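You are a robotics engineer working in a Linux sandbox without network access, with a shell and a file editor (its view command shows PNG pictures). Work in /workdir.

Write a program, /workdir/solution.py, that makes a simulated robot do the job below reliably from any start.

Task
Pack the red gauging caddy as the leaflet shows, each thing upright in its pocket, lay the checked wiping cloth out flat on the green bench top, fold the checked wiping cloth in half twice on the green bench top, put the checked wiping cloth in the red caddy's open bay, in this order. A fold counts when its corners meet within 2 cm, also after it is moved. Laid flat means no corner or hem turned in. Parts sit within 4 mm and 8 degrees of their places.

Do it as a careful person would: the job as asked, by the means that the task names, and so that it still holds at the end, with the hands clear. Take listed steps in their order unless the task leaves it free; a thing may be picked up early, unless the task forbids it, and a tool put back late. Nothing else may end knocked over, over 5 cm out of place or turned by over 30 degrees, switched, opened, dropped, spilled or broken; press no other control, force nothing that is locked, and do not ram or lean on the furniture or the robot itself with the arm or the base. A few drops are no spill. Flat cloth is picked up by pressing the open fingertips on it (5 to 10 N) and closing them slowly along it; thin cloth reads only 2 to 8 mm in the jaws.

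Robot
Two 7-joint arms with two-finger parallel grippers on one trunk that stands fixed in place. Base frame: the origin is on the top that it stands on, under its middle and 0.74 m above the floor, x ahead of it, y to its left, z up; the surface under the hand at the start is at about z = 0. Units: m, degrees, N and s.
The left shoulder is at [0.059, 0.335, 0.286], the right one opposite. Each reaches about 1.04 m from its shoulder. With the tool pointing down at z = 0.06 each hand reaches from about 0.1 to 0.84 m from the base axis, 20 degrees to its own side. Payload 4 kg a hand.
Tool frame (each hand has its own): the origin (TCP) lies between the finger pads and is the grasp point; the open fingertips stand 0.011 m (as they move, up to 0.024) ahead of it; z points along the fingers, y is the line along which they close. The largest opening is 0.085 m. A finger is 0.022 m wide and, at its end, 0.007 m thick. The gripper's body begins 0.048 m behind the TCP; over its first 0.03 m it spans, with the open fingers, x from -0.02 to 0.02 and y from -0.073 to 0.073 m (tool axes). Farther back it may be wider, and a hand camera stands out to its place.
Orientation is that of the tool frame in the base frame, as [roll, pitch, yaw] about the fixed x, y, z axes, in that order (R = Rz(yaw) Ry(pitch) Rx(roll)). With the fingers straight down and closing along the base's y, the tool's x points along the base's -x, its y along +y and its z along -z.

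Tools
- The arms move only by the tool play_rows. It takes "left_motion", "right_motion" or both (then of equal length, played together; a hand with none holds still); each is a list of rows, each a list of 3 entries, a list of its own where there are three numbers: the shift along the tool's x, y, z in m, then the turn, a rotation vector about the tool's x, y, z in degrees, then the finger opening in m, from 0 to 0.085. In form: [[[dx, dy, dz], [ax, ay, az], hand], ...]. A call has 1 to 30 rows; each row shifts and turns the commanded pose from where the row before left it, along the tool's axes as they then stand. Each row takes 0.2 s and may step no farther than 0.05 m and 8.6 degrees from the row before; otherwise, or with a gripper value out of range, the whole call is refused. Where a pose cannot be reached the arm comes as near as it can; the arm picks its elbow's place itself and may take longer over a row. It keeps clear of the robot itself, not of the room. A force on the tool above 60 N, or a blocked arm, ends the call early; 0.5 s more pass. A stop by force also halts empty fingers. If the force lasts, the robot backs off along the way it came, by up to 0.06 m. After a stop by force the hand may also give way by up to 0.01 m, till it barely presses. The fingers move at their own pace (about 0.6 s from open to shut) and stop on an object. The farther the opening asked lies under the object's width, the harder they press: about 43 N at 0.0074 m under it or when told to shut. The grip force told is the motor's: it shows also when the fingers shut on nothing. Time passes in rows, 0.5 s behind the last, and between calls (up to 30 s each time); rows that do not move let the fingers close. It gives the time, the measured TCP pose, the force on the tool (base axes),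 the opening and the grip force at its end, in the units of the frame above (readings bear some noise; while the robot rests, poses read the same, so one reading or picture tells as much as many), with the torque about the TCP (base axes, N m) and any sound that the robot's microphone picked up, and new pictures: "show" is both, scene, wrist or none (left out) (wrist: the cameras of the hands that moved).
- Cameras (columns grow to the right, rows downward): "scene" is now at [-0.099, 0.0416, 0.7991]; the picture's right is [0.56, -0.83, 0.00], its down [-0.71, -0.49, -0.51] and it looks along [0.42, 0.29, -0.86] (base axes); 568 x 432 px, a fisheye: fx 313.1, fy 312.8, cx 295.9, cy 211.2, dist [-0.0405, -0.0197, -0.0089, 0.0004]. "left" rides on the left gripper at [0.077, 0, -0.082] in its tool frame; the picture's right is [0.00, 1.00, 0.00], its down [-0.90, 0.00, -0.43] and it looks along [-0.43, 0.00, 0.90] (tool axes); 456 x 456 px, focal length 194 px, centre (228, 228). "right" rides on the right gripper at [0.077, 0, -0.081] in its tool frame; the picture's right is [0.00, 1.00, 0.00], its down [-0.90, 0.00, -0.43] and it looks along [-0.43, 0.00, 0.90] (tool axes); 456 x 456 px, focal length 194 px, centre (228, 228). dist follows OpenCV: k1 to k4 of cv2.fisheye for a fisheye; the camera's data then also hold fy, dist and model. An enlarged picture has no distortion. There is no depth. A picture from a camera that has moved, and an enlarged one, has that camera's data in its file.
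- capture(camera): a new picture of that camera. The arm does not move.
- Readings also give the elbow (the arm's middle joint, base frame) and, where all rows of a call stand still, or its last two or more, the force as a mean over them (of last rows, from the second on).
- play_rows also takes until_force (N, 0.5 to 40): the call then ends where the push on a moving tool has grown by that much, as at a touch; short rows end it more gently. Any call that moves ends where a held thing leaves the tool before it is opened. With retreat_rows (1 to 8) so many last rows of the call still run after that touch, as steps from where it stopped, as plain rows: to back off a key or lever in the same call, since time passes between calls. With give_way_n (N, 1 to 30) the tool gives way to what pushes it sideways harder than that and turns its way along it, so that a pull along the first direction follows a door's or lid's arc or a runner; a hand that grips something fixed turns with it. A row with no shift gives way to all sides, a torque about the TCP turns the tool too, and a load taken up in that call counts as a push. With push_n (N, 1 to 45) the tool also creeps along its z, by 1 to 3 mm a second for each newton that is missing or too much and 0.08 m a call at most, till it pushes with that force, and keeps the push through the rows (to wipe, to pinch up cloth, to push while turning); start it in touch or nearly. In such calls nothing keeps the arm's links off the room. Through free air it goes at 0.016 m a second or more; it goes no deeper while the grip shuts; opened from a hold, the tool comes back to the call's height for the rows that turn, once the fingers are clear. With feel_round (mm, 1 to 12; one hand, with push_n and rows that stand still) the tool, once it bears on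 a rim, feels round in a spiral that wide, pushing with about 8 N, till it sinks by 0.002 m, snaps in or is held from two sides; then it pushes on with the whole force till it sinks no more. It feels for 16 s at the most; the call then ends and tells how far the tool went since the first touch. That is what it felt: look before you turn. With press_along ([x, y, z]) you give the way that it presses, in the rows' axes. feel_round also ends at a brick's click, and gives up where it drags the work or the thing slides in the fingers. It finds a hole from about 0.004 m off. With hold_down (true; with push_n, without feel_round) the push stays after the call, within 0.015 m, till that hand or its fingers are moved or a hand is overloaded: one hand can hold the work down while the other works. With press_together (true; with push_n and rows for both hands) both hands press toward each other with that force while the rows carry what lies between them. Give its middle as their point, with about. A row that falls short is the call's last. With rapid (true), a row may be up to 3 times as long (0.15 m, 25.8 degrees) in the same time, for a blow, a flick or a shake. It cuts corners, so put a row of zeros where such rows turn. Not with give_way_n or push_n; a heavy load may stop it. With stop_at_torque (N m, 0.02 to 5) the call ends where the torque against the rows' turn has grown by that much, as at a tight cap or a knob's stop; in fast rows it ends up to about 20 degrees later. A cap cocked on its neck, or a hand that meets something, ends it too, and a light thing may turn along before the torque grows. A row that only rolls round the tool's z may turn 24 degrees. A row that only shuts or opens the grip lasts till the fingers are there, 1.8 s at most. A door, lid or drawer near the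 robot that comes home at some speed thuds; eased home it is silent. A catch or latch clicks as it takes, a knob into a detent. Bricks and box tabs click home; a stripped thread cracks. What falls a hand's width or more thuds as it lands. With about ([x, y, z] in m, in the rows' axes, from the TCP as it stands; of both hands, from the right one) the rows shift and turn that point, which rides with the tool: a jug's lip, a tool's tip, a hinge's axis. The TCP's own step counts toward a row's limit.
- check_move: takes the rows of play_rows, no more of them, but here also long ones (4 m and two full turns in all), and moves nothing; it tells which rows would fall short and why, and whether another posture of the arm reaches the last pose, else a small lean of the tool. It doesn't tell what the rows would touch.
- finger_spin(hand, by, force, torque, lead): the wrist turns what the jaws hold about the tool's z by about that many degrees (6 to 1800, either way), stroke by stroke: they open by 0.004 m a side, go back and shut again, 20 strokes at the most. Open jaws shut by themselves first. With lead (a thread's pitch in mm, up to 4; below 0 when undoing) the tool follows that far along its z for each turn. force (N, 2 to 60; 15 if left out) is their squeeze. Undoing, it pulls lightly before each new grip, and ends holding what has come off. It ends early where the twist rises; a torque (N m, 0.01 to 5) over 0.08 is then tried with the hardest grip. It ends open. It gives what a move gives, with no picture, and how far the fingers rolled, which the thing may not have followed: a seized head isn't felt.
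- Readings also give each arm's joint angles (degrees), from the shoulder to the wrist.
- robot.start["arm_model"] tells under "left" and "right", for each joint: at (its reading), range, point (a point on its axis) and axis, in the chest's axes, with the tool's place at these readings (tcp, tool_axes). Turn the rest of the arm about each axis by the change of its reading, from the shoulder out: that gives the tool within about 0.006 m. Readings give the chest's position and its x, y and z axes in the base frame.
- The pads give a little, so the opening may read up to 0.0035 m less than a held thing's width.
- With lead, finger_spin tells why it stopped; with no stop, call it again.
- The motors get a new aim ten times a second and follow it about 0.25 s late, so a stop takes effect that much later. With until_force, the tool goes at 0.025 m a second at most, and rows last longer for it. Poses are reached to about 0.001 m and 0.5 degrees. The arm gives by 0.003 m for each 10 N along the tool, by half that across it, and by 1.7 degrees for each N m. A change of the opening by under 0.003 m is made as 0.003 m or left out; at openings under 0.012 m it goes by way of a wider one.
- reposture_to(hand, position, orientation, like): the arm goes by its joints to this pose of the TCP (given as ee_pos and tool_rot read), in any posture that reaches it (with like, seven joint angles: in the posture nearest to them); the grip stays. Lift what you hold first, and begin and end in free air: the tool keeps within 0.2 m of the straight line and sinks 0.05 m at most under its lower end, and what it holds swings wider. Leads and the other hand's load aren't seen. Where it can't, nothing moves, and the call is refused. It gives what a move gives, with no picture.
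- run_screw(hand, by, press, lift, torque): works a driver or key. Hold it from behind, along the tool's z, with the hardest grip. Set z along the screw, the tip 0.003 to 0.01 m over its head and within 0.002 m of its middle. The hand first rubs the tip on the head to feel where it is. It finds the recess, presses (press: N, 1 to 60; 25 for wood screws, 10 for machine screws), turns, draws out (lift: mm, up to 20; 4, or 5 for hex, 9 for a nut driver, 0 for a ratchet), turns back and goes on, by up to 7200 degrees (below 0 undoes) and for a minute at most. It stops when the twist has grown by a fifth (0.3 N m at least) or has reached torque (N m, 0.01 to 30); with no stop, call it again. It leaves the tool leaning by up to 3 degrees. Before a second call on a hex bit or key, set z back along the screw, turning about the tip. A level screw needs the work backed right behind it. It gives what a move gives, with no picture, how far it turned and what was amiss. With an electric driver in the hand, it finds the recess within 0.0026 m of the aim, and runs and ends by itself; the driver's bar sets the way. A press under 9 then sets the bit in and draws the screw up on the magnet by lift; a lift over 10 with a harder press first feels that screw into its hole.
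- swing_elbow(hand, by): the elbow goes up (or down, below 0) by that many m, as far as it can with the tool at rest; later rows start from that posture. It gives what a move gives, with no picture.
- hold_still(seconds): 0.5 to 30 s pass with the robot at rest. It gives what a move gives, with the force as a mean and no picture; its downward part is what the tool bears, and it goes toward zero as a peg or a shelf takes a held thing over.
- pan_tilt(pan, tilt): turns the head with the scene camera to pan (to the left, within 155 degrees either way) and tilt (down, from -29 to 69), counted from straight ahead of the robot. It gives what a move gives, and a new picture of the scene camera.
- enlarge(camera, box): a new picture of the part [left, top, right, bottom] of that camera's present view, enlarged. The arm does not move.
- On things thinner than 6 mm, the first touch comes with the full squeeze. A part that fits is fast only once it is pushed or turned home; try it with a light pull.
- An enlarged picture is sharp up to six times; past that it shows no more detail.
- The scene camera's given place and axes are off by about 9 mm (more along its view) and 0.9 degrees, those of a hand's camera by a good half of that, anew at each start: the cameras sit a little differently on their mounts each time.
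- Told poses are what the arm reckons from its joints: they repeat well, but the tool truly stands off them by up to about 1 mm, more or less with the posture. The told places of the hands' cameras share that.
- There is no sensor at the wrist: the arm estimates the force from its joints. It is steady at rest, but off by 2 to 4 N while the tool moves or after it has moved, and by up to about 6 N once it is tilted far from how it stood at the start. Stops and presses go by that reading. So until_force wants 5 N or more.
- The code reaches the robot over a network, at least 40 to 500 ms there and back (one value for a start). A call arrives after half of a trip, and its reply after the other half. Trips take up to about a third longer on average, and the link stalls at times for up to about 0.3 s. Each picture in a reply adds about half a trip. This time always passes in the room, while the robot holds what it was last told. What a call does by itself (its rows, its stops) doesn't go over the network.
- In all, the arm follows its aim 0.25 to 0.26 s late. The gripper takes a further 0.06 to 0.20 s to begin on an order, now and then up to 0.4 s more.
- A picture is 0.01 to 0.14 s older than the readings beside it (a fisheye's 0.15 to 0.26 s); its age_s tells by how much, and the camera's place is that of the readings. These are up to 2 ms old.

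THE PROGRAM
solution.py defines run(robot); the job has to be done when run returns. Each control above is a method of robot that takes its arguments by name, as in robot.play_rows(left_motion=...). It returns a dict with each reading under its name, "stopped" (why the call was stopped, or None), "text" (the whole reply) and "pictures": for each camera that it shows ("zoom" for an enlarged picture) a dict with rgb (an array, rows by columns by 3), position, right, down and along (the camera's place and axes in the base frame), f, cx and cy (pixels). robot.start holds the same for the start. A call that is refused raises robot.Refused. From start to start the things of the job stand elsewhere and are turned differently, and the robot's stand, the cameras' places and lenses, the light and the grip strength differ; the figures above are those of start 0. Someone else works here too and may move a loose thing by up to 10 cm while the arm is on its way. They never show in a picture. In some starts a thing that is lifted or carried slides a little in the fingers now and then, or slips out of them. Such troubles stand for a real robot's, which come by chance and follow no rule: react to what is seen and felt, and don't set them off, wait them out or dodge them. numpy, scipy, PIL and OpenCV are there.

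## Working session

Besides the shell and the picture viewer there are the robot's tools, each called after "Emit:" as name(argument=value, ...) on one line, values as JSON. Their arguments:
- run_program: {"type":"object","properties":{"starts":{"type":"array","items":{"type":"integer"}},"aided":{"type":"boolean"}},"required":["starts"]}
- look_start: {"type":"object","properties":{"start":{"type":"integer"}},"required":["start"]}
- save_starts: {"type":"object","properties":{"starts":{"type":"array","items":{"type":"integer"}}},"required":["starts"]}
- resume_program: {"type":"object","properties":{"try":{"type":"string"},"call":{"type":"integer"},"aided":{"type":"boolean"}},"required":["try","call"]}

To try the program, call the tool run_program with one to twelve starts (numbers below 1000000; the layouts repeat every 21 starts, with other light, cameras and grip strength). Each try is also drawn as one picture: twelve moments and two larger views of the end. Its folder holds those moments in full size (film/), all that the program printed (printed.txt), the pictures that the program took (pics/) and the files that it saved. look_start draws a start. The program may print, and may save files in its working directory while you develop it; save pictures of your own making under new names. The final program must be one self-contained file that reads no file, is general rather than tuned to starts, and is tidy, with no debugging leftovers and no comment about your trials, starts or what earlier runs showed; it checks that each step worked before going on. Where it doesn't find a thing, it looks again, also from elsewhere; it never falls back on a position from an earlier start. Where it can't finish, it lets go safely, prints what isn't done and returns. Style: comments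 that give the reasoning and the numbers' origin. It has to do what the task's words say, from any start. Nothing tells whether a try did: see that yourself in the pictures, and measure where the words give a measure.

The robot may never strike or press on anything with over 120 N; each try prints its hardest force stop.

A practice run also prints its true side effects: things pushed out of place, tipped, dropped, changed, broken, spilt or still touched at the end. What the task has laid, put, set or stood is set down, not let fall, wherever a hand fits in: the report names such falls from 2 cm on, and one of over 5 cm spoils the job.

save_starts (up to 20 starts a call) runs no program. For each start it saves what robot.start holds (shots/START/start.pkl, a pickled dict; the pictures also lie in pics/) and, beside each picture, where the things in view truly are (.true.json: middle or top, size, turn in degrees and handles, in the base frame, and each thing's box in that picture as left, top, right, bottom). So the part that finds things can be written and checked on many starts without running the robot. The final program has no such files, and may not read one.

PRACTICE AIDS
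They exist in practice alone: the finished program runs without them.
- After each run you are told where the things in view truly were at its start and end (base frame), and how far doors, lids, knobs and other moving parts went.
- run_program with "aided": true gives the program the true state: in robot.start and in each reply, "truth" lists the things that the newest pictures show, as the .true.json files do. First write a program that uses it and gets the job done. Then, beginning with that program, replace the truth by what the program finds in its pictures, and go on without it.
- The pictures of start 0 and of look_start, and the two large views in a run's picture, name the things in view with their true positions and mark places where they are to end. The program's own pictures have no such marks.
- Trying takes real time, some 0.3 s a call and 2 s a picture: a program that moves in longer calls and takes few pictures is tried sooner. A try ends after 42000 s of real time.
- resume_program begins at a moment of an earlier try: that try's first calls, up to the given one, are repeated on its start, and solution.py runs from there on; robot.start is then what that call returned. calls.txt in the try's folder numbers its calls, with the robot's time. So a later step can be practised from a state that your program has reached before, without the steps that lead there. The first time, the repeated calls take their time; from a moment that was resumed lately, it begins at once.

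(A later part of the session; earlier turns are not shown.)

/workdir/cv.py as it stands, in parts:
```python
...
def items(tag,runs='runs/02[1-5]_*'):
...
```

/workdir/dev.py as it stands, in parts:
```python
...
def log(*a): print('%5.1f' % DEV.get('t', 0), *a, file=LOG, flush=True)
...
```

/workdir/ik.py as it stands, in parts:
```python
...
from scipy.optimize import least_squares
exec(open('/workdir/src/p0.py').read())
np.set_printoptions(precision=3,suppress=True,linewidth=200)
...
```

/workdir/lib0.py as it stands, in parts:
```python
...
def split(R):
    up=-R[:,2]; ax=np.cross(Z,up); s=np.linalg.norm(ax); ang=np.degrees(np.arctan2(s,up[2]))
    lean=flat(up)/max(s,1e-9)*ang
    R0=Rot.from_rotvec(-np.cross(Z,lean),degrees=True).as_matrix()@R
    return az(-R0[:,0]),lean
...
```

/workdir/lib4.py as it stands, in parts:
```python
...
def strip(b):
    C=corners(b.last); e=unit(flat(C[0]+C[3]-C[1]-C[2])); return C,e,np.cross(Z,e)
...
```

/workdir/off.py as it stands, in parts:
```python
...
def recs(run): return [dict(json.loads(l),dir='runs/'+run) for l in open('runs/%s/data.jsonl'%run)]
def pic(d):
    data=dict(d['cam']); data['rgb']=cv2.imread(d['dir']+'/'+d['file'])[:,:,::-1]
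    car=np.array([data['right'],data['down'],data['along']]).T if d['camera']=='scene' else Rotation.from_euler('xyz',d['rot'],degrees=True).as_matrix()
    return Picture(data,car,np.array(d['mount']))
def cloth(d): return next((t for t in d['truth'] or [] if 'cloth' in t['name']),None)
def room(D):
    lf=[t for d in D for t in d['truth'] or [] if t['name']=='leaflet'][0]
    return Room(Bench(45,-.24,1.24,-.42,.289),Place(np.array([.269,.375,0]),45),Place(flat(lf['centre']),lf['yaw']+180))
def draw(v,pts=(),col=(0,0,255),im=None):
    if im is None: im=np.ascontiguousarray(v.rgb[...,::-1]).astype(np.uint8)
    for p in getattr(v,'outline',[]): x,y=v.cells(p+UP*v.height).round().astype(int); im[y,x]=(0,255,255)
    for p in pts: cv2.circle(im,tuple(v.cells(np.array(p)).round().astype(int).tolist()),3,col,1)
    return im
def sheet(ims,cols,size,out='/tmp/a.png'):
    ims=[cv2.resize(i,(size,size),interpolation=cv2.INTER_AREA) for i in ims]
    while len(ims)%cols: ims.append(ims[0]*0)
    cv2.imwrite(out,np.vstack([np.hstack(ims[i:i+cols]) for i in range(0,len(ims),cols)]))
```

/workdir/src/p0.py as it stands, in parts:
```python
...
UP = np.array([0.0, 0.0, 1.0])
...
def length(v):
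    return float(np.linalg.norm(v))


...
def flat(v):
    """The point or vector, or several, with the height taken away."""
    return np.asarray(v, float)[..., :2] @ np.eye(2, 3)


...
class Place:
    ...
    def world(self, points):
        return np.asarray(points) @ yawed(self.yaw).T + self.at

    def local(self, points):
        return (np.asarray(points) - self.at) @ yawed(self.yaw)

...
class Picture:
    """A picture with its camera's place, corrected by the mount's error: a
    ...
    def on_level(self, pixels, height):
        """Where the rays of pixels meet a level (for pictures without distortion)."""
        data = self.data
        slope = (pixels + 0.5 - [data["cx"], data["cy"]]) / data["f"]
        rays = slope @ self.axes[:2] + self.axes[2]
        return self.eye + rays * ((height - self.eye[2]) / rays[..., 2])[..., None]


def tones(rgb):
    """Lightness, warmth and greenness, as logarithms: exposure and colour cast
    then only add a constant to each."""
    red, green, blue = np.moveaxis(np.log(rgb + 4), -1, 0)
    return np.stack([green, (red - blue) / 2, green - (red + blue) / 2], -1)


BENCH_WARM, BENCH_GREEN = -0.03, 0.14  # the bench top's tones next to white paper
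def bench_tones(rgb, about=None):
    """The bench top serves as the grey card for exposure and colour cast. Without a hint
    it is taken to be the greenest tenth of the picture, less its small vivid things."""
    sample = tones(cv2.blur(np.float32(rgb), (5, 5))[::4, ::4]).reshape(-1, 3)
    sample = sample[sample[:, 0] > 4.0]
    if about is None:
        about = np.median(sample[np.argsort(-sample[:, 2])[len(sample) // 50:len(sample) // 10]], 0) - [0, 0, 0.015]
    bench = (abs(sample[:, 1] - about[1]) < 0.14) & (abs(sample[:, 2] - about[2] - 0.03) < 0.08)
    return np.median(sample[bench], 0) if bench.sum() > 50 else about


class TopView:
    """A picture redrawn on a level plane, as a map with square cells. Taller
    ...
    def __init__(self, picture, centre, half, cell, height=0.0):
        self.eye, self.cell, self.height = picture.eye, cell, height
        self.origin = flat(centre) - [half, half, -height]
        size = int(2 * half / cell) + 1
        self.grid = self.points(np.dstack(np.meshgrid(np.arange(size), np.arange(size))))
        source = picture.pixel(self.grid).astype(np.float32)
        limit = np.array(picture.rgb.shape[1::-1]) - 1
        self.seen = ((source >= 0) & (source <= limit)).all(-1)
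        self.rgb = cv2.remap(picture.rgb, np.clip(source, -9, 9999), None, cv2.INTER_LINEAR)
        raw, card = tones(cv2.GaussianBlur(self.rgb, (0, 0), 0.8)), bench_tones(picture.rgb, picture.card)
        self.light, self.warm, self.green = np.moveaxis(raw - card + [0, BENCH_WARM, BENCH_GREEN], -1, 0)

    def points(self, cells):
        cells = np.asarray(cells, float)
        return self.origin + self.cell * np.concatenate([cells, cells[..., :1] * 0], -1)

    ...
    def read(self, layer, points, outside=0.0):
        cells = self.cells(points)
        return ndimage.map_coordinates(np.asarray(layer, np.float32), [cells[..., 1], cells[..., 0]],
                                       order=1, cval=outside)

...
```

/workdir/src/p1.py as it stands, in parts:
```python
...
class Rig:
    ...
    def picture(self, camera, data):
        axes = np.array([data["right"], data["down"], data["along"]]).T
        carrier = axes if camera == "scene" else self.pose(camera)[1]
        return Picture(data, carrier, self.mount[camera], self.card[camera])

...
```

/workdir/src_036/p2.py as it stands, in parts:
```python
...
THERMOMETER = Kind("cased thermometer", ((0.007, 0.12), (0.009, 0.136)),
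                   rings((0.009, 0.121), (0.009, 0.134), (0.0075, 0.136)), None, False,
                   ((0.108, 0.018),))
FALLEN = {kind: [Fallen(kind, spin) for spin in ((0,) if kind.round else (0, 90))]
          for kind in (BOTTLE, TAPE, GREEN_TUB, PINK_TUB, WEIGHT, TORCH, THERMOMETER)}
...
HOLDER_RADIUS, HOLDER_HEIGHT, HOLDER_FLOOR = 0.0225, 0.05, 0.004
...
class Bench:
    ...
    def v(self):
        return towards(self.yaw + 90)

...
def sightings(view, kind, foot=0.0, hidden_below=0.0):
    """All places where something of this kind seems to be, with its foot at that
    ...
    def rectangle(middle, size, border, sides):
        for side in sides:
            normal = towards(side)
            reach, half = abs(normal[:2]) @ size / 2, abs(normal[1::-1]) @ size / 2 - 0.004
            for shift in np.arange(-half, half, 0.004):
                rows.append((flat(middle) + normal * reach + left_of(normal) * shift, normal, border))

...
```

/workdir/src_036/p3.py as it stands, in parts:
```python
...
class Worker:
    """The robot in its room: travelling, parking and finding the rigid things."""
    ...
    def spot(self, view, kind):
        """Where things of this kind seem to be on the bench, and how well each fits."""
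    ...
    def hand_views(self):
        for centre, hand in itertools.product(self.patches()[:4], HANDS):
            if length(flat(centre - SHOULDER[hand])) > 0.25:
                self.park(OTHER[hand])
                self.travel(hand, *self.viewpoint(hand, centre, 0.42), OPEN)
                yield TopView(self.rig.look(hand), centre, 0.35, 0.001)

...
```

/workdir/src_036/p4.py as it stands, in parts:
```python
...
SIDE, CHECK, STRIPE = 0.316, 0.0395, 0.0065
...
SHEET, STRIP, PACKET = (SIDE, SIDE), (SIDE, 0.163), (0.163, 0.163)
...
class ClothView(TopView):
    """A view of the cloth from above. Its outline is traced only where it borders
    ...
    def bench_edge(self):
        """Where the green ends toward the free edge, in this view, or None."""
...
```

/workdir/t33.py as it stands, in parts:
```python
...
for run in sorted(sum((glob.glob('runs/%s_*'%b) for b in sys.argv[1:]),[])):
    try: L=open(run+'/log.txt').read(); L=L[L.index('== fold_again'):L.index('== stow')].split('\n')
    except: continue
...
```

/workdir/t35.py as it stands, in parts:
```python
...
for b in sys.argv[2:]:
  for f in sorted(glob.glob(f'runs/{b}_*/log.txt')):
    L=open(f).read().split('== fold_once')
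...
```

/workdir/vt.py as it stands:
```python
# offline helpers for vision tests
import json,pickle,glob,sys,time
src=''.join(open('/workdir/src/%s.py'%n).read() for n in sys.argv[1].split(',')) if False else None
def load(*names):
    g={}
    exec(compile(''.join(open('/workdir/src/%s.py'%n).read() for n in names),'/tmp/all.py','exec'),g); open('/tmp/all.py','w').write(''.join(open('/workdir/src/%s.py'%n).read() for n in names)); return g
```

View /tmp/a.png

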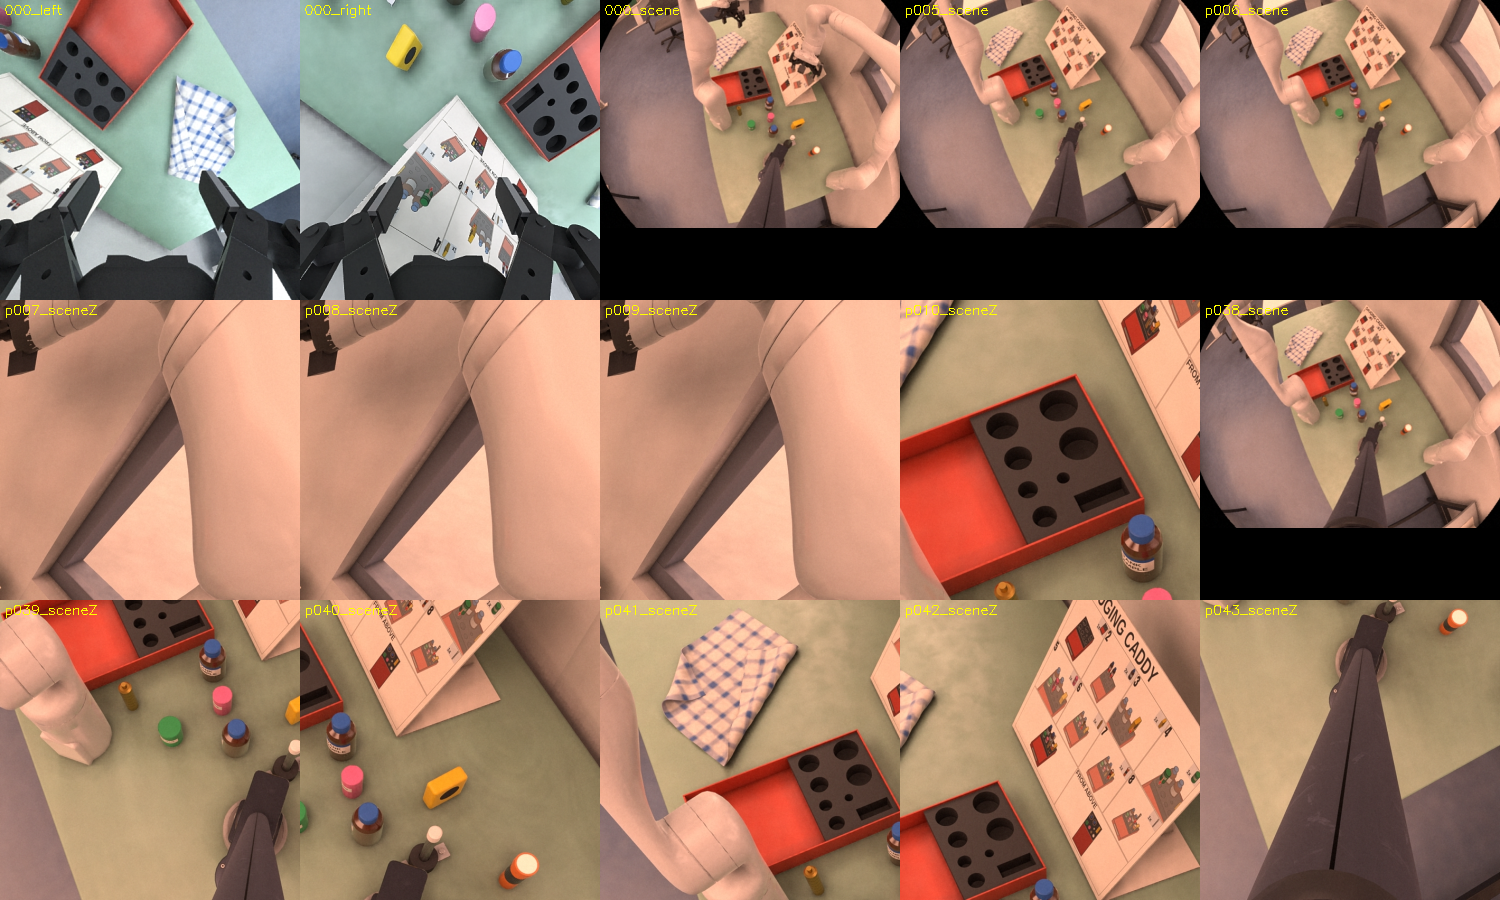

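```bash
cd /workdir; sed -n 1,104p src/p2.py; sed -n 206,292p src/p2.py; cat off.py; ls runs/052_start143/*.png | tail -12
```

```text
# ---------------------------------------------------------------- the rigid things

def rings(*profile):
    """Points on a turned body, from pairs of radius and height."""
    return np.array([towards(a) * r + UP * z for r, z in profile for a in range(0, 360, 15)])


def block(size, rounding=0.0):
    """Points on a box that stands on the origin, with rounded edges."""
    signs = np.array(list(itertools.product((-1, 1), repeat=3)))
    core = signs * (np.array(size) / 2 - rounding) + UP * size[2] / 2
    ball = [unit(v) for v in itertools.product((-1, 0, 1), repeat=3) if any(v)]
    return np.unique((core[:, None] + rounding * np.array(ball)).reshape(-1, 3), axis=0)


@dataclass(frozen=True, eq=False)
class Kind:
    """One sort of thing; the sizes are measured from close pictures."""
    name: str
    tiers: tuple       # radius and top of the cylinders that enclose it, from the foot up
    painted: np.ndarray  # points on the part that has the tell-tale colour
    colour: tuple      # its hue, the span allowed round it, and its least strength
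    banded: bool       # whether a label or band may cut that colour in two
    grips: tuple       # heights for the fingertips and the widths there, best first
    round: bool = True
    fallen = False

    @property
    def height(self):
        return self.tiers[-1][1]

    @property
    def upright(self):
        return self

    @property
    def body(self):
        """Points all over the thing."""
        if not self.round:
            return self.painted
        return rings(*[(radius, z) for radius, top in self.tiers for z in np.linspace(0, top, 4)])[::3]

    def laid(self, points):
        return points


class Fallen:
    """A kind that lies on its side, with its top along its place's x. The place is
    under the point where the jaws take it, a little above its centre of mass."""
    fallen, round = True, False

    def __init__(self, upright, spin):
        self.upright, self.name, self.colour, self.banded = upright, upright.name, upright.colour, upright.banded
        self.turn = tilted(towards(0) * 90) @ yawed(spin)
        _, across, level = (upright.body @ self.turn.T).max(0)
        self.foot, self.height = np.array([-0.55 * upright.height, 0, level]), 2 * level
        self.body, self.painted = self.laid(upright.body), self.laid(upright.painted)
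        # The fingertips reach 0.014 under its axis, where the bench lets them.
        self.grips = ((max(0.002, level - 0.014), 2 * (upright.tiers[0][0] if upright.round else across)),)

    def laid(self, points):
        """Points of the standing thing, where they are when it lies."""
        return points @ self.turn.T + self.foot


BOTTLE = Kind("dip bottle", ((0.023, 0.076), (0.014, 0.095)),
              rings((0.01375, 0.079), (0.01375, 0.094), (0.013, 0.095)), (184, 30, 0.28), False,
              ((0.042, 0.045), (0.052, 0.045), (0.080, 0.0275)))
TAPE = Kind("dip tape", ((0.031, 0.064),), block((0.024, 0.060, 0.064), 0.004), (35, 20, 0.36), False,
            ((0.036, 0.024), (0.036, 0.060)), round=False)
GREEN_TUB = Kind("water paste tub", ((0.0195, 0.052),),
                 rings((0.018, 0), (0.019, 0.001), (0.0195, 0.051), (0.0185, 0.052)), (104, 22, 0.33), True,
                 ((0.034, 0.039),))
PINK_TUB = Kind("fuel paste tub", ((0.0165, 0.058),),
                rings((0.015, 0), (0.016, 0.001), (0.0165, 0.057), (0.0155, 0.058)), (-70, 22, 0.24), True,
                ((0.036, 0.033),))
WEIGHT = Kind("dip weight", ((0.011, 0.088),),
              rings((0.010, 0), (0.011, 0.001), (0.011, 0.072), (0.0045, 0.088)), (42, 26, 0.25), True,
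              ((0.048, 0.022), (0.060, 0.022)))
TORCH = Kind("safety torch", ((0.0135, 0.07), (0.016, 0.096)),
             rings((0.0125, 0), (0.0133, 0.001), (0.016, 0.076), (0.016, 0.096)), (2, 19, 0.27), True,
             ((0.070, 0.032),))
THERMOMETER = Kind("cased thermometer", ((0.007, 0.12), (0.009, 0.136)),
                   rings((0.009, 0.121), (0.009, 0.134), (0.0075, 0.136)), None, False,
                   ((0.108, 0.018),))
FALLEN = {kind: [Fallen(kind, spin) for spin in ((0,) if kind.round else (0, 90))]
          for kind in (BOTTLE, TAPE, GREEN_TUB, PINK_TUB, WEIGHT, TORCH, THERMOMETER)}
# On both faces of the tape is a black hub, nearer to its top than to its foot.
HUB_RADIUS, HUB_HEIGHT = 0.0165, 0.037
# The thermometer starts in a black holder that is screwed to the bench.
HOLDER_RADIUS, HOLDER_HEIGHT, HOLDER_FLOOR = 0.0225, 0.05, 0.004

# The caddy's own x runs across it and its y from the pockets to the open bay.
CADDY_SIZE = (0.202, 0.344, 0.038)
BAY_FLOOR, POCKET_FLOOR, BLOCK_TOP = 0.004, 0.008, 0.035
BLOCK_MIDDLE = np.array([0.0, -0.097, BLOCK_TOP])
BAY_MIDDLE = np.array([0.0, 0.071, 0.0])
# The leaflet's steps in their order: what goes where, and the pocket's width.
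POCKETS = [(BOTTLE, (0.068, -0.134), 0.0467), (BOTTLE, (0.006, -0.134), 0.0467),
           (TAPE, (-0.072, -0.130), 0.0248), (GREEN_TUB, (0.070, -0.060), 0.0386),
           (PINK_TUB, (0.018, -0.060), 0.0326), (WEIGHT, (-0.028, -0.054), 0.0224),
           (TORCH, (-0.070, -0.058), 0.0274), (THERMOMETER, (-0.031, -0.098), 0.0144)]


def stem_agreement(view, kind, place):
    """For a fallen thing that is known by its cap: how much more the rest of it
    stands out from the bench, just inside its outline, than the bench beside it."""
    radius, top = kind.upright.tiers[0]
    axis = place.world(kind.laid(np.outer(np.linspace(0.05, 0.75, 12) * top, UP)))
    aside = unit(np.cross(axis[-1] - axis[0], axis[0] - view.eye))

    def oddness(offsets):
        points = axis[:, None] + np.outer(np.concatenate([offsets, -offsets]), aside)
        light, warm, green = (view.read(layer, points) for layer in (view.light, view.warm, view.green))
        return np.clip(np.maximum(-light / 0.7, np.hypot(green - BENCH_GREEN, warm - BENCH_WARM) / 0.12), 0, 1).mean()

    return oddness(radius * np.array([0.3, 0.6, 0.8, 0.95])) - oddness(radius + np.array([0.001, 0.003, 0.006]))


def sightings(view, kind, foot=0.0, hidden_below=0.0):
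    """All places where something of this kind seems to be, with its foot at that
    height, each with its overlap, best first."""
    white = (view.light > 0.08) & (np.hypot(view.green, view.warm) < 0.09) | (view.rgb.min(-1) > 248)
    white = view.opened(view.seen & white, 0.012)
    if kind.colour is None:
        mask = white
    else:
        # The caddy's red blurs into other hues at its edges.
        mask = view.coloured(*kind.colour) & ~view.grown(view.opened(view.coloured(-32, 12, 0.4), 0.002), 0.004)
        mask = view.closed(mask, 0.004) if kind.banded else view.opened(mask, 0.002)

    def joined(pairs, gap):
        return [hull(np.vstack([one, other])) for one, other in pairs
                if np.linalg.norm(one[:, None] - other[None], axis=2).min() * view.cell < gap]

    blobs = [hull(blob) for blob in view.blobs(mask, 0.00006)[:12]]
    if kind.banded:
        blobs += joined(itertools.combinations(blobs[:6], 2), 0.07)
    if kind.upright is TORCH:
        # Its lens may glare so that the thin rim round it is lost.
        blobs += joined(itertools.product(blobs, view.blobs(white, 0.0003)[:20]), 0.008)
    points = kind.painted.copy()
    points[:, 2] = np.maximum(points[:, 2], hidden_below - foot)
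    middle = (points.min(0) + points.max(0)) / 2
    found = []
    for blob in blobs:
        ray = view.points((blob.min(0) + blob.max(0)) / 2) - view.eye
        at = flat(view.eye + ray * (foot + middle[2] - view.eye[2]) / ray[2]) + UP * foot

        def starts(yaws):
            return [Place(at - yawed(yaw) @ flat(middle), yaw) for yaw in yaws]

        if kind.fallen and kind.upright in (BOTTLE, THERMOMETER):
            start = max(starts(range(0, 360, 2)), key=lambda place: stem_agreement(view, kind, place))
            place, share = fit_outline(view, blob, points, start, False, 0.0007)
            fits = [(place, share * np.clip(stem_agreement(view, kind, start) / 0.3, 0, 1))]
        else:
            yaws = (0,) if kind.round else range(0, 360 if kind.fallen else 180, 45)
            fits = [fit_outline(view, blob, points, start, not kind.round, 0.0007) for start in starts(yaws)]
        if kind.upright is TAPE:
            fits = [(place, share + 0.1 * hub_agreement(view, kind, place)) for place, share in fits]
        found.append(max(fits, key=lambda fit: fit[1]))
    return sorted(found, key=lambda fit: -fit[1])


# ---------------------------------------------------------------- the pockets as a gauge

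def caddy_edges(filled, with_rim):
    """Points on the edges of the pockets from `filled` on, and on the block's
    border; their normals toward the lighter or redder side; which are border."""
    rows = []

    def rectangle(middle, size, border, sides):
        for side in sides:
            normal = towards(side)
            reach, half = abs(normal[:2]) @ size / 2, abs(normal[1::-1]) @ size / 2 - 0.004
            for shift in np.arange(-half, half, 0.004):
                rows.append((flat(middle) + normal * reach + left_of(normal) * shift, normal, border))

    for kind, middle, width in POCKETS[filled:]:
        if kind.round:
            for angle in np.linspace(0, 360, int(width * 1200), endpoint=False):
                rows.append((flat(middle) + towards(angle) * width / 2, towards(angle), False))
        else:
            rectangle(middle, (width, SLOT_LENGTH), False, (0, 90, 180, 270))
    if with_rim:
        rectangle(BLOCK_MIDDLE, (0.194, 0.142), True, (0, 90, 180, 270))
    points, normals, border = map(np.array, zip(*rows))
    return points + UP * BLOCK_TOP, normals, border
# offline access to whole-try pictures
from vt import *
globals().update(load('p0','p1','p2','p3','p4','p5')); np.set_printoptions(precision=1,suppress=True,linewidth=200)
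BM = np.array([[1, 1, 0], [-1, 1, 0], [0, 0, 2 ** .5]]) / 2 ** .5
def recs(run): return [dict(json.loads(l),dir='runs/'+run) for l in open('runs/%s/data.jsonl'%run)]
def pic(d):
    data=dict(d['cam']); data['rgb']=cv2.imread(d['dir']+'/'+d['file'])[:,:,::-1]
    car=np.array([data['right'],data['down'],data['along']]).T if d['camera']=='scene' else Rotation.from_euler('xyz',d['rot'],degrees=True).as_matrix()
    return Picture(data,car,np.array(d['mount']))
def cloth(d): return next((t for t in d['truth'] or [] if 'cloth' in t['name']),None)
def room(D):
    lf=[t for d in D for t in d['truth'] or [] if t['name']=='leaflet'][0]
    return Room(Bench(45,-.24,1.24,-.42,.289),Place(np.array([.269,.375,0]),45),Place(flat(lf['centre']),lf['yaw']+180))
def draw(v,pts=(),col=(0,0,255),im=None):
    if im is None: im=np.ascontiguousarray(v.rgb[...,::-1]).astype(np.uint8)
    for p in getattr(v,'outline',[]): x,y=v.cells(p+UP*v.height).round().astype(int); im[y,x]=(0,255,255)
    for p in pts: cv2.circle(im,tuple(v.cells(np.array(p)).round().astype(int).tolist()),3,col,1)
    return im
def sheet(ims,cols,size,out='/tmp/a.png'):
    ims=[cv2.resize(i,(size,size),interpolation=cv2.INTER_AREA) for i in ims]
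    while len(ims)%cols: ims.append(ims[0]*0)
    cv2.imwrite(out,np.vstack([np.hstack(ims[i:i+cols]) for i in range(0,len(ims),cols)]))
runs/052_start143/p042_sceneZ.png
runs/052_start143/p043_sceneZ.png
runs/052_start143/p044_sceneZ.png
runs/052_start143/p045_sceneZ.png
runs/052_start143/p046_sceneZ.png
runs/052_start143/p048_right.png
runs/052_start143/p051_left.png
runs/052_start143/p054_right.png
runs/052_start143/p057_left.png
runs/052_start143/p060_right.png
runs/052_start143/p063_left.png
runs/052_start143/p066_right.png
```

```bash
cd /workdir; python - <<'E'
s=open('src/p0.py').read()
s=s.replace("np.moveaxis(np.log(rgb + 4), -1, 0)","np.moveaxis(np.log(rgb), -1, 0)")
s=s.replace("sample = tones(cv2.blur(np.float32(rgb), (5, 5))[::4, ::4]).reshape(-1, 3)","sample = tones(cv2.blur(np.float32(rgb), (5, 5))[::4, ::4] + 4).reshape(-1, 3)")
a=s.index("        raw, card = tones("); b=s.index("    def points(self, cells)")
s=s[:a]+'''        light, warm, green = bench_tones(picture.rgb, picture.card) - [0, BENCH_WARM, BENCH_GREEN]
        smooth = cv2.GaussianBlur(self.rgb, (0, 0), 0.8)
        balanced = (smooth + 4) / np.exp([light + warm - green, light, light - warm - green], dtype=np.float32)
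        # A clipped colour is at least as strong as the other two, so white stays white under a cast.
        balanced = np.where(smooth > 249, balanced.max(-1, keepdims=True), balanced)
        self.light, self.warm, self.green = np.moveaxis(tones(balanced), -1, 0)

'''+s[b:]
open('src/p0.py','w').write(s)
s=open('off.py').read()
s=s.replace("return Picture(data,car,np.array(d['mount']))","return Picture(data,car,np.array(d['mount']),bench_tones(tint(cv2.imread(d['dir']+'/pics/000_%s.png'%d['camera'])[:,:,::-1],gain)))").replace("def pic(d):","def tint(rgb,gain): return np.clip(rgb*np.array(gain),0,255).astype(np.uint8)\ndef pic(d,gain=(1,1,1)):").replace("data['rgb']=cv2.imread(d['dir']+'/'+d['file'])[:,:,::-1]","data['rgb']=tint(cv2.imread(d['dir']+'/'+d['file'])[:,:,::-1],gain)")
open('off.py','w').write(s)
E
cat > t37.py <<'E'
from off import *
D=recs('052_start143'); w=Worker(None); w.room=room(D); T=np.array([.117,-.018,0]); ims=[]
for d in D[-17:]:
    if d['file'][:4] in('p039','p040','p043') or d['file'][:4]>'p046':
        p=pic(d); v=TopView(p,T,.2,.001); raw=[(round(s,2),(pl.at-T)[:2]*1000) for pl,s in sightings(v,THERMOMETER,HOLDER_FLOOR) if length(flat(pl.at-T))<.03]
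        print(d['file'],p.eye*1000,raw,[round(float(s),2) for pl,s in w.spot(v,THERMOMETER) if length(flat(pl.at-T))<.03]); ims.append(draw(v,[T+UP*.136]))
sheet(ims,5,300)
E
python t37.py
```

```text
p039_sceneZ.png [-118.2   12.4  801.4] [(0.72, array([3.5, 0.5]))] [0.72]
p040_sceneZ.png [-118.2   12.4  801.4] [(0.93, array([ 4.2, -0.7]))] [0.93]
p043_sceneZ.png [-118.2   12.4  801.4] [] []
p048_right.png [102.7 295.7 405.2] [(0.91, array([-1.3, -0.1]))] [0.91]
p051_left.png [355.1 -87.6 396.9] [] []
p054_right.png [362.8  71.6 405.7] [] []
p057_left.png [428.6 475.4 400.8] [] []
p060_right.png [266.5 234.4 354.1] [] []
p063_left.png [637.7 218.7 399. ] [] []
p066_right.png [464.4 142.6 399.2] [] []
```

View /tmp/a.png

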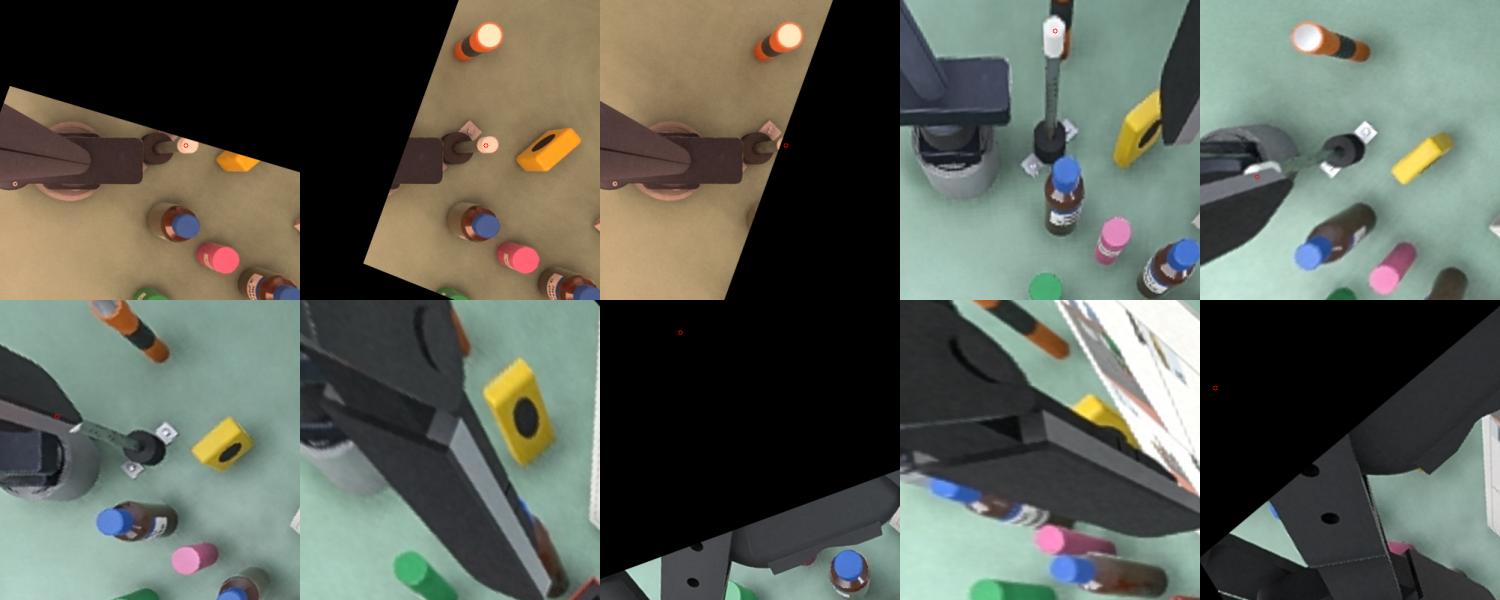

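```bash
cd /workdir; sed -i 's/yield TopView(self.rig.look(hand), centre, 0.35, 0.001)/yield TopView(self.rig.look(hand), centre, 0.5, 0.001)/' src/p3.py
cat > t38.py <<'E'
# vision under simulated casts
from off import *
import re,sys
G={'none':(1,1,1),'warm':(1.4,1,.815),'cool':(.75,1,1.25)}
for run in sys.argv[1:]:
    D=recs(run); R=room(D); L=open(f'runs/{run}/log.txt').read(); sees=[int(n) for n in re.findall(r'see #(\d+)',L)]
    for name,g in G.items():
        out=[]
        for n in sees:
            d=next(d for d in D if d['file'].startswith('p%03d_'%n)); c=np.array(cloth(d)['own_corners']); v=ClothView(pic(d,g),flat(cloth(d)['centre']),R)
            e=v.bench_edge(); out.append('%.2f/%s'%(v.area/SIDE**2,'-' if e is None else '%.0f'%(e*1000)))
        sh={}
        for d in D:
            if d['tag'] is None and d['file'].endswith('Z.png') and d['camera']!='scene' and int(d['file'][1:4])>38:
                p=pic(d,g); mid=p.on_level(np.array(p.rgb.shape[1::-1])/2,.05)
                ts=[t for t in d['truth'] if 'foot_top_z' in t and t['foot_top_z'][0]<.005 and length(flat(t['centre']-mid))<.03]
                for t in ts[:1]:
                    k=next((k for k in FALLEN if k.name==t['name']),None)
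                    if k: s=sightings(TopView(p,mid,.11,.0004),k,t['foot_top_z'][0]); sh[d['file'][1:4]+k.name[-4:]]='%.2f'%s[0][1] if s else '--'
        print(run[-3:],name,' '.join(out),'|',' '.join(k[3:]+v for k,v in sh.items()))
E
python t38.py 051_start140 051_start141 051_start146 051_start149 2>&1 | cut -c1-260
```

```text
140 none 0.69/290 0.69/290 0.89/290 0.97/290 0.98/290 0.97/291 0.52/291 0.49/290 0.27/290 0.22/291 | ttle0.96 ttle0.23 ttle0.96 ttle0.85 ttle0.05 tape1.08  tub0.99 ight0.95 orch0.96 eter0.95
140 warm 0.69/290 0.69/290 0.89/290 0.97/290 0.98/290 0.97/291 0.52/291 0.49/290 0.27/290 0.22/291 | ttle0.96 ttle0.23 ttle0.95 ttle0.85 ttle0.05 tape1.08  tub0.99 ight0.95 orch0.96 eter0.95
140 cool 0.69/290 0.69/290 0.89/290 0.97/290 0.98/290 0.97/291 0.52/291 0.49/290 0.27/290 0.22/291 | ttle0.96 ttle0.23 ttle0.96 ttle0.85 ttle0.05 tape1.08  tub0.99 ight0.95 orch0.96 eter0.95
141 none 0.69/289 0.68/289 0.88/288 0.96/288 0.98/288 0.98/289 0.52/288 0.49/289 0.27/289 0.23/290 | ttle--  tub0.99  tub0.97 ight0.95 orch0.98 eter0.93
141 warm 0.69/289 0.68/289 0.88/288 0.96/288 0.98/288 0.98/289 0.52/288 0.49/289 0.27/289 0.23/290 | ttle--  tub0.99  tub0.97 ight0.95 orch0.98 eter0.93
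141 cool 0.69/289 0.68/289 0.88/288 0.96/288 0.98/288 0.98/289 0.52/288 0.49/289 0.27/289 0.23/290 | ttle--  tub0.99  tub0.97 ight0.95 orch0.98 eter0.93
146 none 0.69/287 0.68/288 0.88/288 0.96/288 0.97/288 0.97/288 0.51/288 0.48/288 0.26/288 0.22/289 | ttle0.97 ttle0.98 tape1.08  tub0.99  tub0.98 ight0.91 ight0.21 ight0.94 ight0.93 ight0.87 ight0.93 ight0.93 ight0.95 orch0.98 eter0.85
146 warm 0.69/287 0.68/288 0.88/288 0.96/288 0.97/288 0.97/288 0.51/288 0.48/288 0.26/288 0.22/289 | ttle0.97 ttle0.98 tape1.08  tub0.99  tub0.97 ight0.91 ight0.21 ight0.94 ight0.93 ight0.87 ight0.93 ight0.93 ight0.95 orch0.98 eter0.97
146 cool 0.69/287 0.68/288 0.88/288 0.96/288 0.97/288 0.97/288 0.51/288 0.48/288 0.26/288 0.22/289 | ttle0.97 ttle0.98 tape1.08  tub0.99  tub0.97 ight0.91 ight0.21 ight0.94 ight0.93 ight0.87 ight0.94 ight0.93 ight0.95 orch0.98 eter0.93
149 none 0.69/289 0.68/289 0.89/289 0.97/289 0.98/289 0.98/289 0.52/289 0.48/289 0.27/289 0.23/290 | ttle0.97 ttle0.14 tape1.08  tub0.99  tub0.96 ight0.95 orch0.99 eter0.91
149 warm 0.69/289 0.68/289 0.88/289 0.96/289 0.98/289 0.98/289 0.51/289 0.48/289 0.26/289 0.22/290 | ttle0.97 ttle0.14 tape1.08  tub0.99  tub0.96 ight0.95 orch0.96 eter0.93
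149 cool 0.69/289 0.68/289 0.89/289 0.97/289 0.98/289 0.98/289 0.52/289 0.48/289 0.27/289 0.23/290 | ttle0.97 ttle0.14 tape1.08  tub0.99  tub0.96 ight0.95 orch0.99 eter0.91
```

```bash
cd /workdir; cat > t39.py <<'E'
# top layer's offset at the strip's ends after M1
from off import *
import re,sys,glob
for b in sys.argv[1:]:
  for f in sorted(glob.glob(f'runs/{b}_*/log.txt')):
    L=open(f).read(); run=f.split('/')[1]
    if '== fold_again' not in L: continue
    n=int(re.findall(r'see #(\d+)',L.split('== fold_again')[0])[-1]); D=recs(run); R=room(D); sides=np.array(eval(re.findall(r'hem left sides \[(.*?)\]',L)[-1].strip().replace('  ',' ').replace(' ',',')))
    d=next(d for d in D if d['file'].startswith('p%03d_'%n)); c=np.array(cloth(d)['own_corners']); v=ClothView(pic(d),flat(cloth(d)['centre']),R); st=v.rectangle(STRIP,55+np.arange(-15,16,3)); out=[]
    for x0 in (-.135,-.08,0,.08,.135):
        xs=x0+(np.arange(40)-19.5)*CHECK/40; pts=np.array([[x,y,.005] for x in xs for y in np.linspace(-.06,.04,20)]); w=v.read(v.blue,st.world(pts)); z=((w-w.mean())*np.exp(2j*np.pi*(pts[:,0]+sides[0]*STRIPE)/CHECK)).mean()
        out.append('%5.1f(%.2f)'%(np.angle(z)/2/np.pi*CHECK*1000,abs(z)/w.std()))
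    q=st.local(c)[:,0]*1000; print(run[-3:],' '.join(out),'| c2 %.0f c1 %.0f c3 %.0f c0 %.0f'%(q[2],q[1],q[3],q[0]),'top',cloth(d)['top_z'])
E
python t39.py 036 044 051
```

```text
115   1.6(0.40)   3.9(0.39)   1.4(0.36)   1.1(0.36)  -2.0(0.38) | c2 -154 c1 -148 c3 165 c0 168 top 0.017
116   1.5(0.39)   3.4(0.38)   1.3(0.37)   0.8(0.36)  -2.3(0.37) | c2 -154 c1 -150 c3 164 c0 165 top 0.016
117   1.1(0.41)   3.1(0.38)   0.5(0.38)  -0.7(0.37)  -3.8(0.39) | c2 -158 c1 -151 c3 161 c0 162 top 0.017
118   1.6(0.40)   3.8(0.39)   1.1(0.37)   0.2(0.36)  -2.7(0.37) | c2 -154 c1 -150 c3 164 c0 165 top 0.016
119   1.5(0.40)   3.6(0.38)   1.5(0.37)   1.3(0.38)  -3.4(0.36) | c2 -154 c1 -154 c3 165 c0 160 top 0.016
120   2.0(0.40)   4.1(0.39)   1.5(0.37)   0.2(0.36)  -3.7(0.36) | c2 -151 c1 -148 c3 165 c0 168 top 0.017
121   1.2(0.40)   3.1(0.40)   0.7(0.38)   0.3(0.37)  -2.8(0.38) | c2 -156 c1 -151 c3 162 c0 161 top 0.017
122   1.5(0.40)   3.6(0.38)   1.2(0.37)   0.4(0.36)  -2.6(0.39) | c2 -154 c1 -150 c3 162 c0 162 top 0.017
123   1.6(0.40)   3.7(0.40)   1.3(0.38)   0.4(0.36)  -2.6(0.38) | c2 -155 c1 -119 c3 163 c0 162 top 0.018
124   1.5(0.40)   3.4(0.39)   0.9(0.38)   0.0(0.37)  -3.3(0.38) | c2 -156 c1 -135 c3 164 c0 162 top 0.017
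125   1.6(0.40)   3.9(0.38)   1.4(0.37)   0.6(0.36)  -2.5(0.37) | c2 -156 c1 -153 c3 163 c0 161 top 0.017
126   0.6(0.39)   2.3(0.39)   0.3(0.38)   0.0(0.37)  -3.1(0.39) | c2 -159 c1 -122 c3 159 c0 160 top 0.017
127   1.5(0.40)   3.7(0.38)   0.8(0.37)   0.2(0.36)  -2.7(0.38) | c2 -154 c1 -152 c3 162 c0 163 top 0.017
128   1.9(0.41)   4.2(0.40)   1.9(0.38)   1.2(0.37)  -2.7(0.39) | c2 -153 c1 -150 c3 163 c0 166 top 0.017
130   1.6(0.40)   3.6(0.39)   0.8(0.36)  -0.5(0.36)  -3.2(0.38) | c2 -155 c1 -154 c3 162 c0 161 top 0.017
131   1.4(0.40)   3.5(0.38)   0.9(0.37)   0.4(0.36)  -2.6(0.38) | c2 -154 c1 -149 c3 165 c0 165 top 0.016
132   1.0(0.40)   3.0(0.39)   0.4(0.37)   0.1(0.36)  -2.7(0.38) | c2 -156 c1 -149 c3 163 c0 164 top 0.016
133   1.5(0.40)   3.6(0.39)   0.8(0.37)   0.3(0.36)  -2.8(0.37) | c2 -157 c1 -151 c3 163 c0 165 top 0.017
134   0.8(0.40)   2.6(0.38)   0.1(0.36)  -0.2(0.36)  -3.0(0.39) | c2 -158 c1 -151 c3 162 c0 164 top 0.016
135   2.2(0.40)   4.6(0.39)   2.0(0.38)  -0.4(0.36)  -9.8(0.22) | c2 -154 c1 -151 c3 154 c0 163 top 0.021
136   0.8(0.40)   2.7(0.39)   0.0(0.37)  -1.0(0.37)  -3.5(0.39) | c2 -158 c1 -152 c3 160 c0 162 top 0.017
137   1.1(0.41)   3.3(0.39)   0.4(0.37)  -0.2(0.37)  -3.0(0.38) | c2 -158 c1 -151 c3 161 c0 162 top 0.016
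138   1.2(0.40)   3.3(0.38)   0.4(0.37)  -0.7(0.36)  -3.2(0.38) | c2 -157 c1 -151 c3 162 c0 162 top 0.017
139   1.3(0.41)   3.3(0.39)   0.7(0.37)   0.4(0.36)  -2.7(0.37) | c2 -155 c1 -151 c3 164 c0 163 top 0.016
140   1.9(0.41)   4.2(0.39)   2.0(0.38)   1.3(0.37)  -1.8(0.38) | c2 -155 c1 -151 c3 163 c0 163 top 0.016
141   1.5(0.40)   3.7(0.39)   1.1(0.37)   0.4(0.36)  -2.5(0.38) | c2 -156 c1 -152 c3 162 c0 161 top 0.016
142   1.8(0.40)   3.9(0.39)   1.5(0.38)   0.7(0.37)  -3.3(0.37) | c2 -155 c1 -150 c3 164 c0 164 top 0.017
145   1.2(0.40)   3.0(0.39)   0.4(0.37)  -0.2(0.37)  -3.3(0.38) | c2 -155 c1 -150 c3 162 c0 164 top 0.017
146   2.1(0.40)   4.1(0.39)   1.2(0.37)   0.2(0.37)  -3.0(0.38) | c2 -154 c1 -152 c3 163 c0 161 top 0.017
147   1.8(0.40)   4.1(0.39)   2.0(0.37)  -0.6(0.36)  14.8(0.12) | c2 -155 c1 -151 c3 139 c0 160 top 0.03
148   1.4(0.41)   3.5(0.39)   0.7(0.37)   0.3(0.37)  -3.3(0.38) | c2 -156 c1 -149 c3 163 c0 166 top 0.016
149   1.2(0.40)   3.2(0.39)   0.6(0.37)   0.3(0.36)  -2.6(0.37) | c2 -155 c1 -151 c3 163 c0 165 top 0.017
151   1.9(0.41)   4.3(0.39)   1.8(0.38)  -0.0(0.38)  -7.3(0.37) | c2 -153 c1 -150 c3 157 c0 162 top 0.017
```

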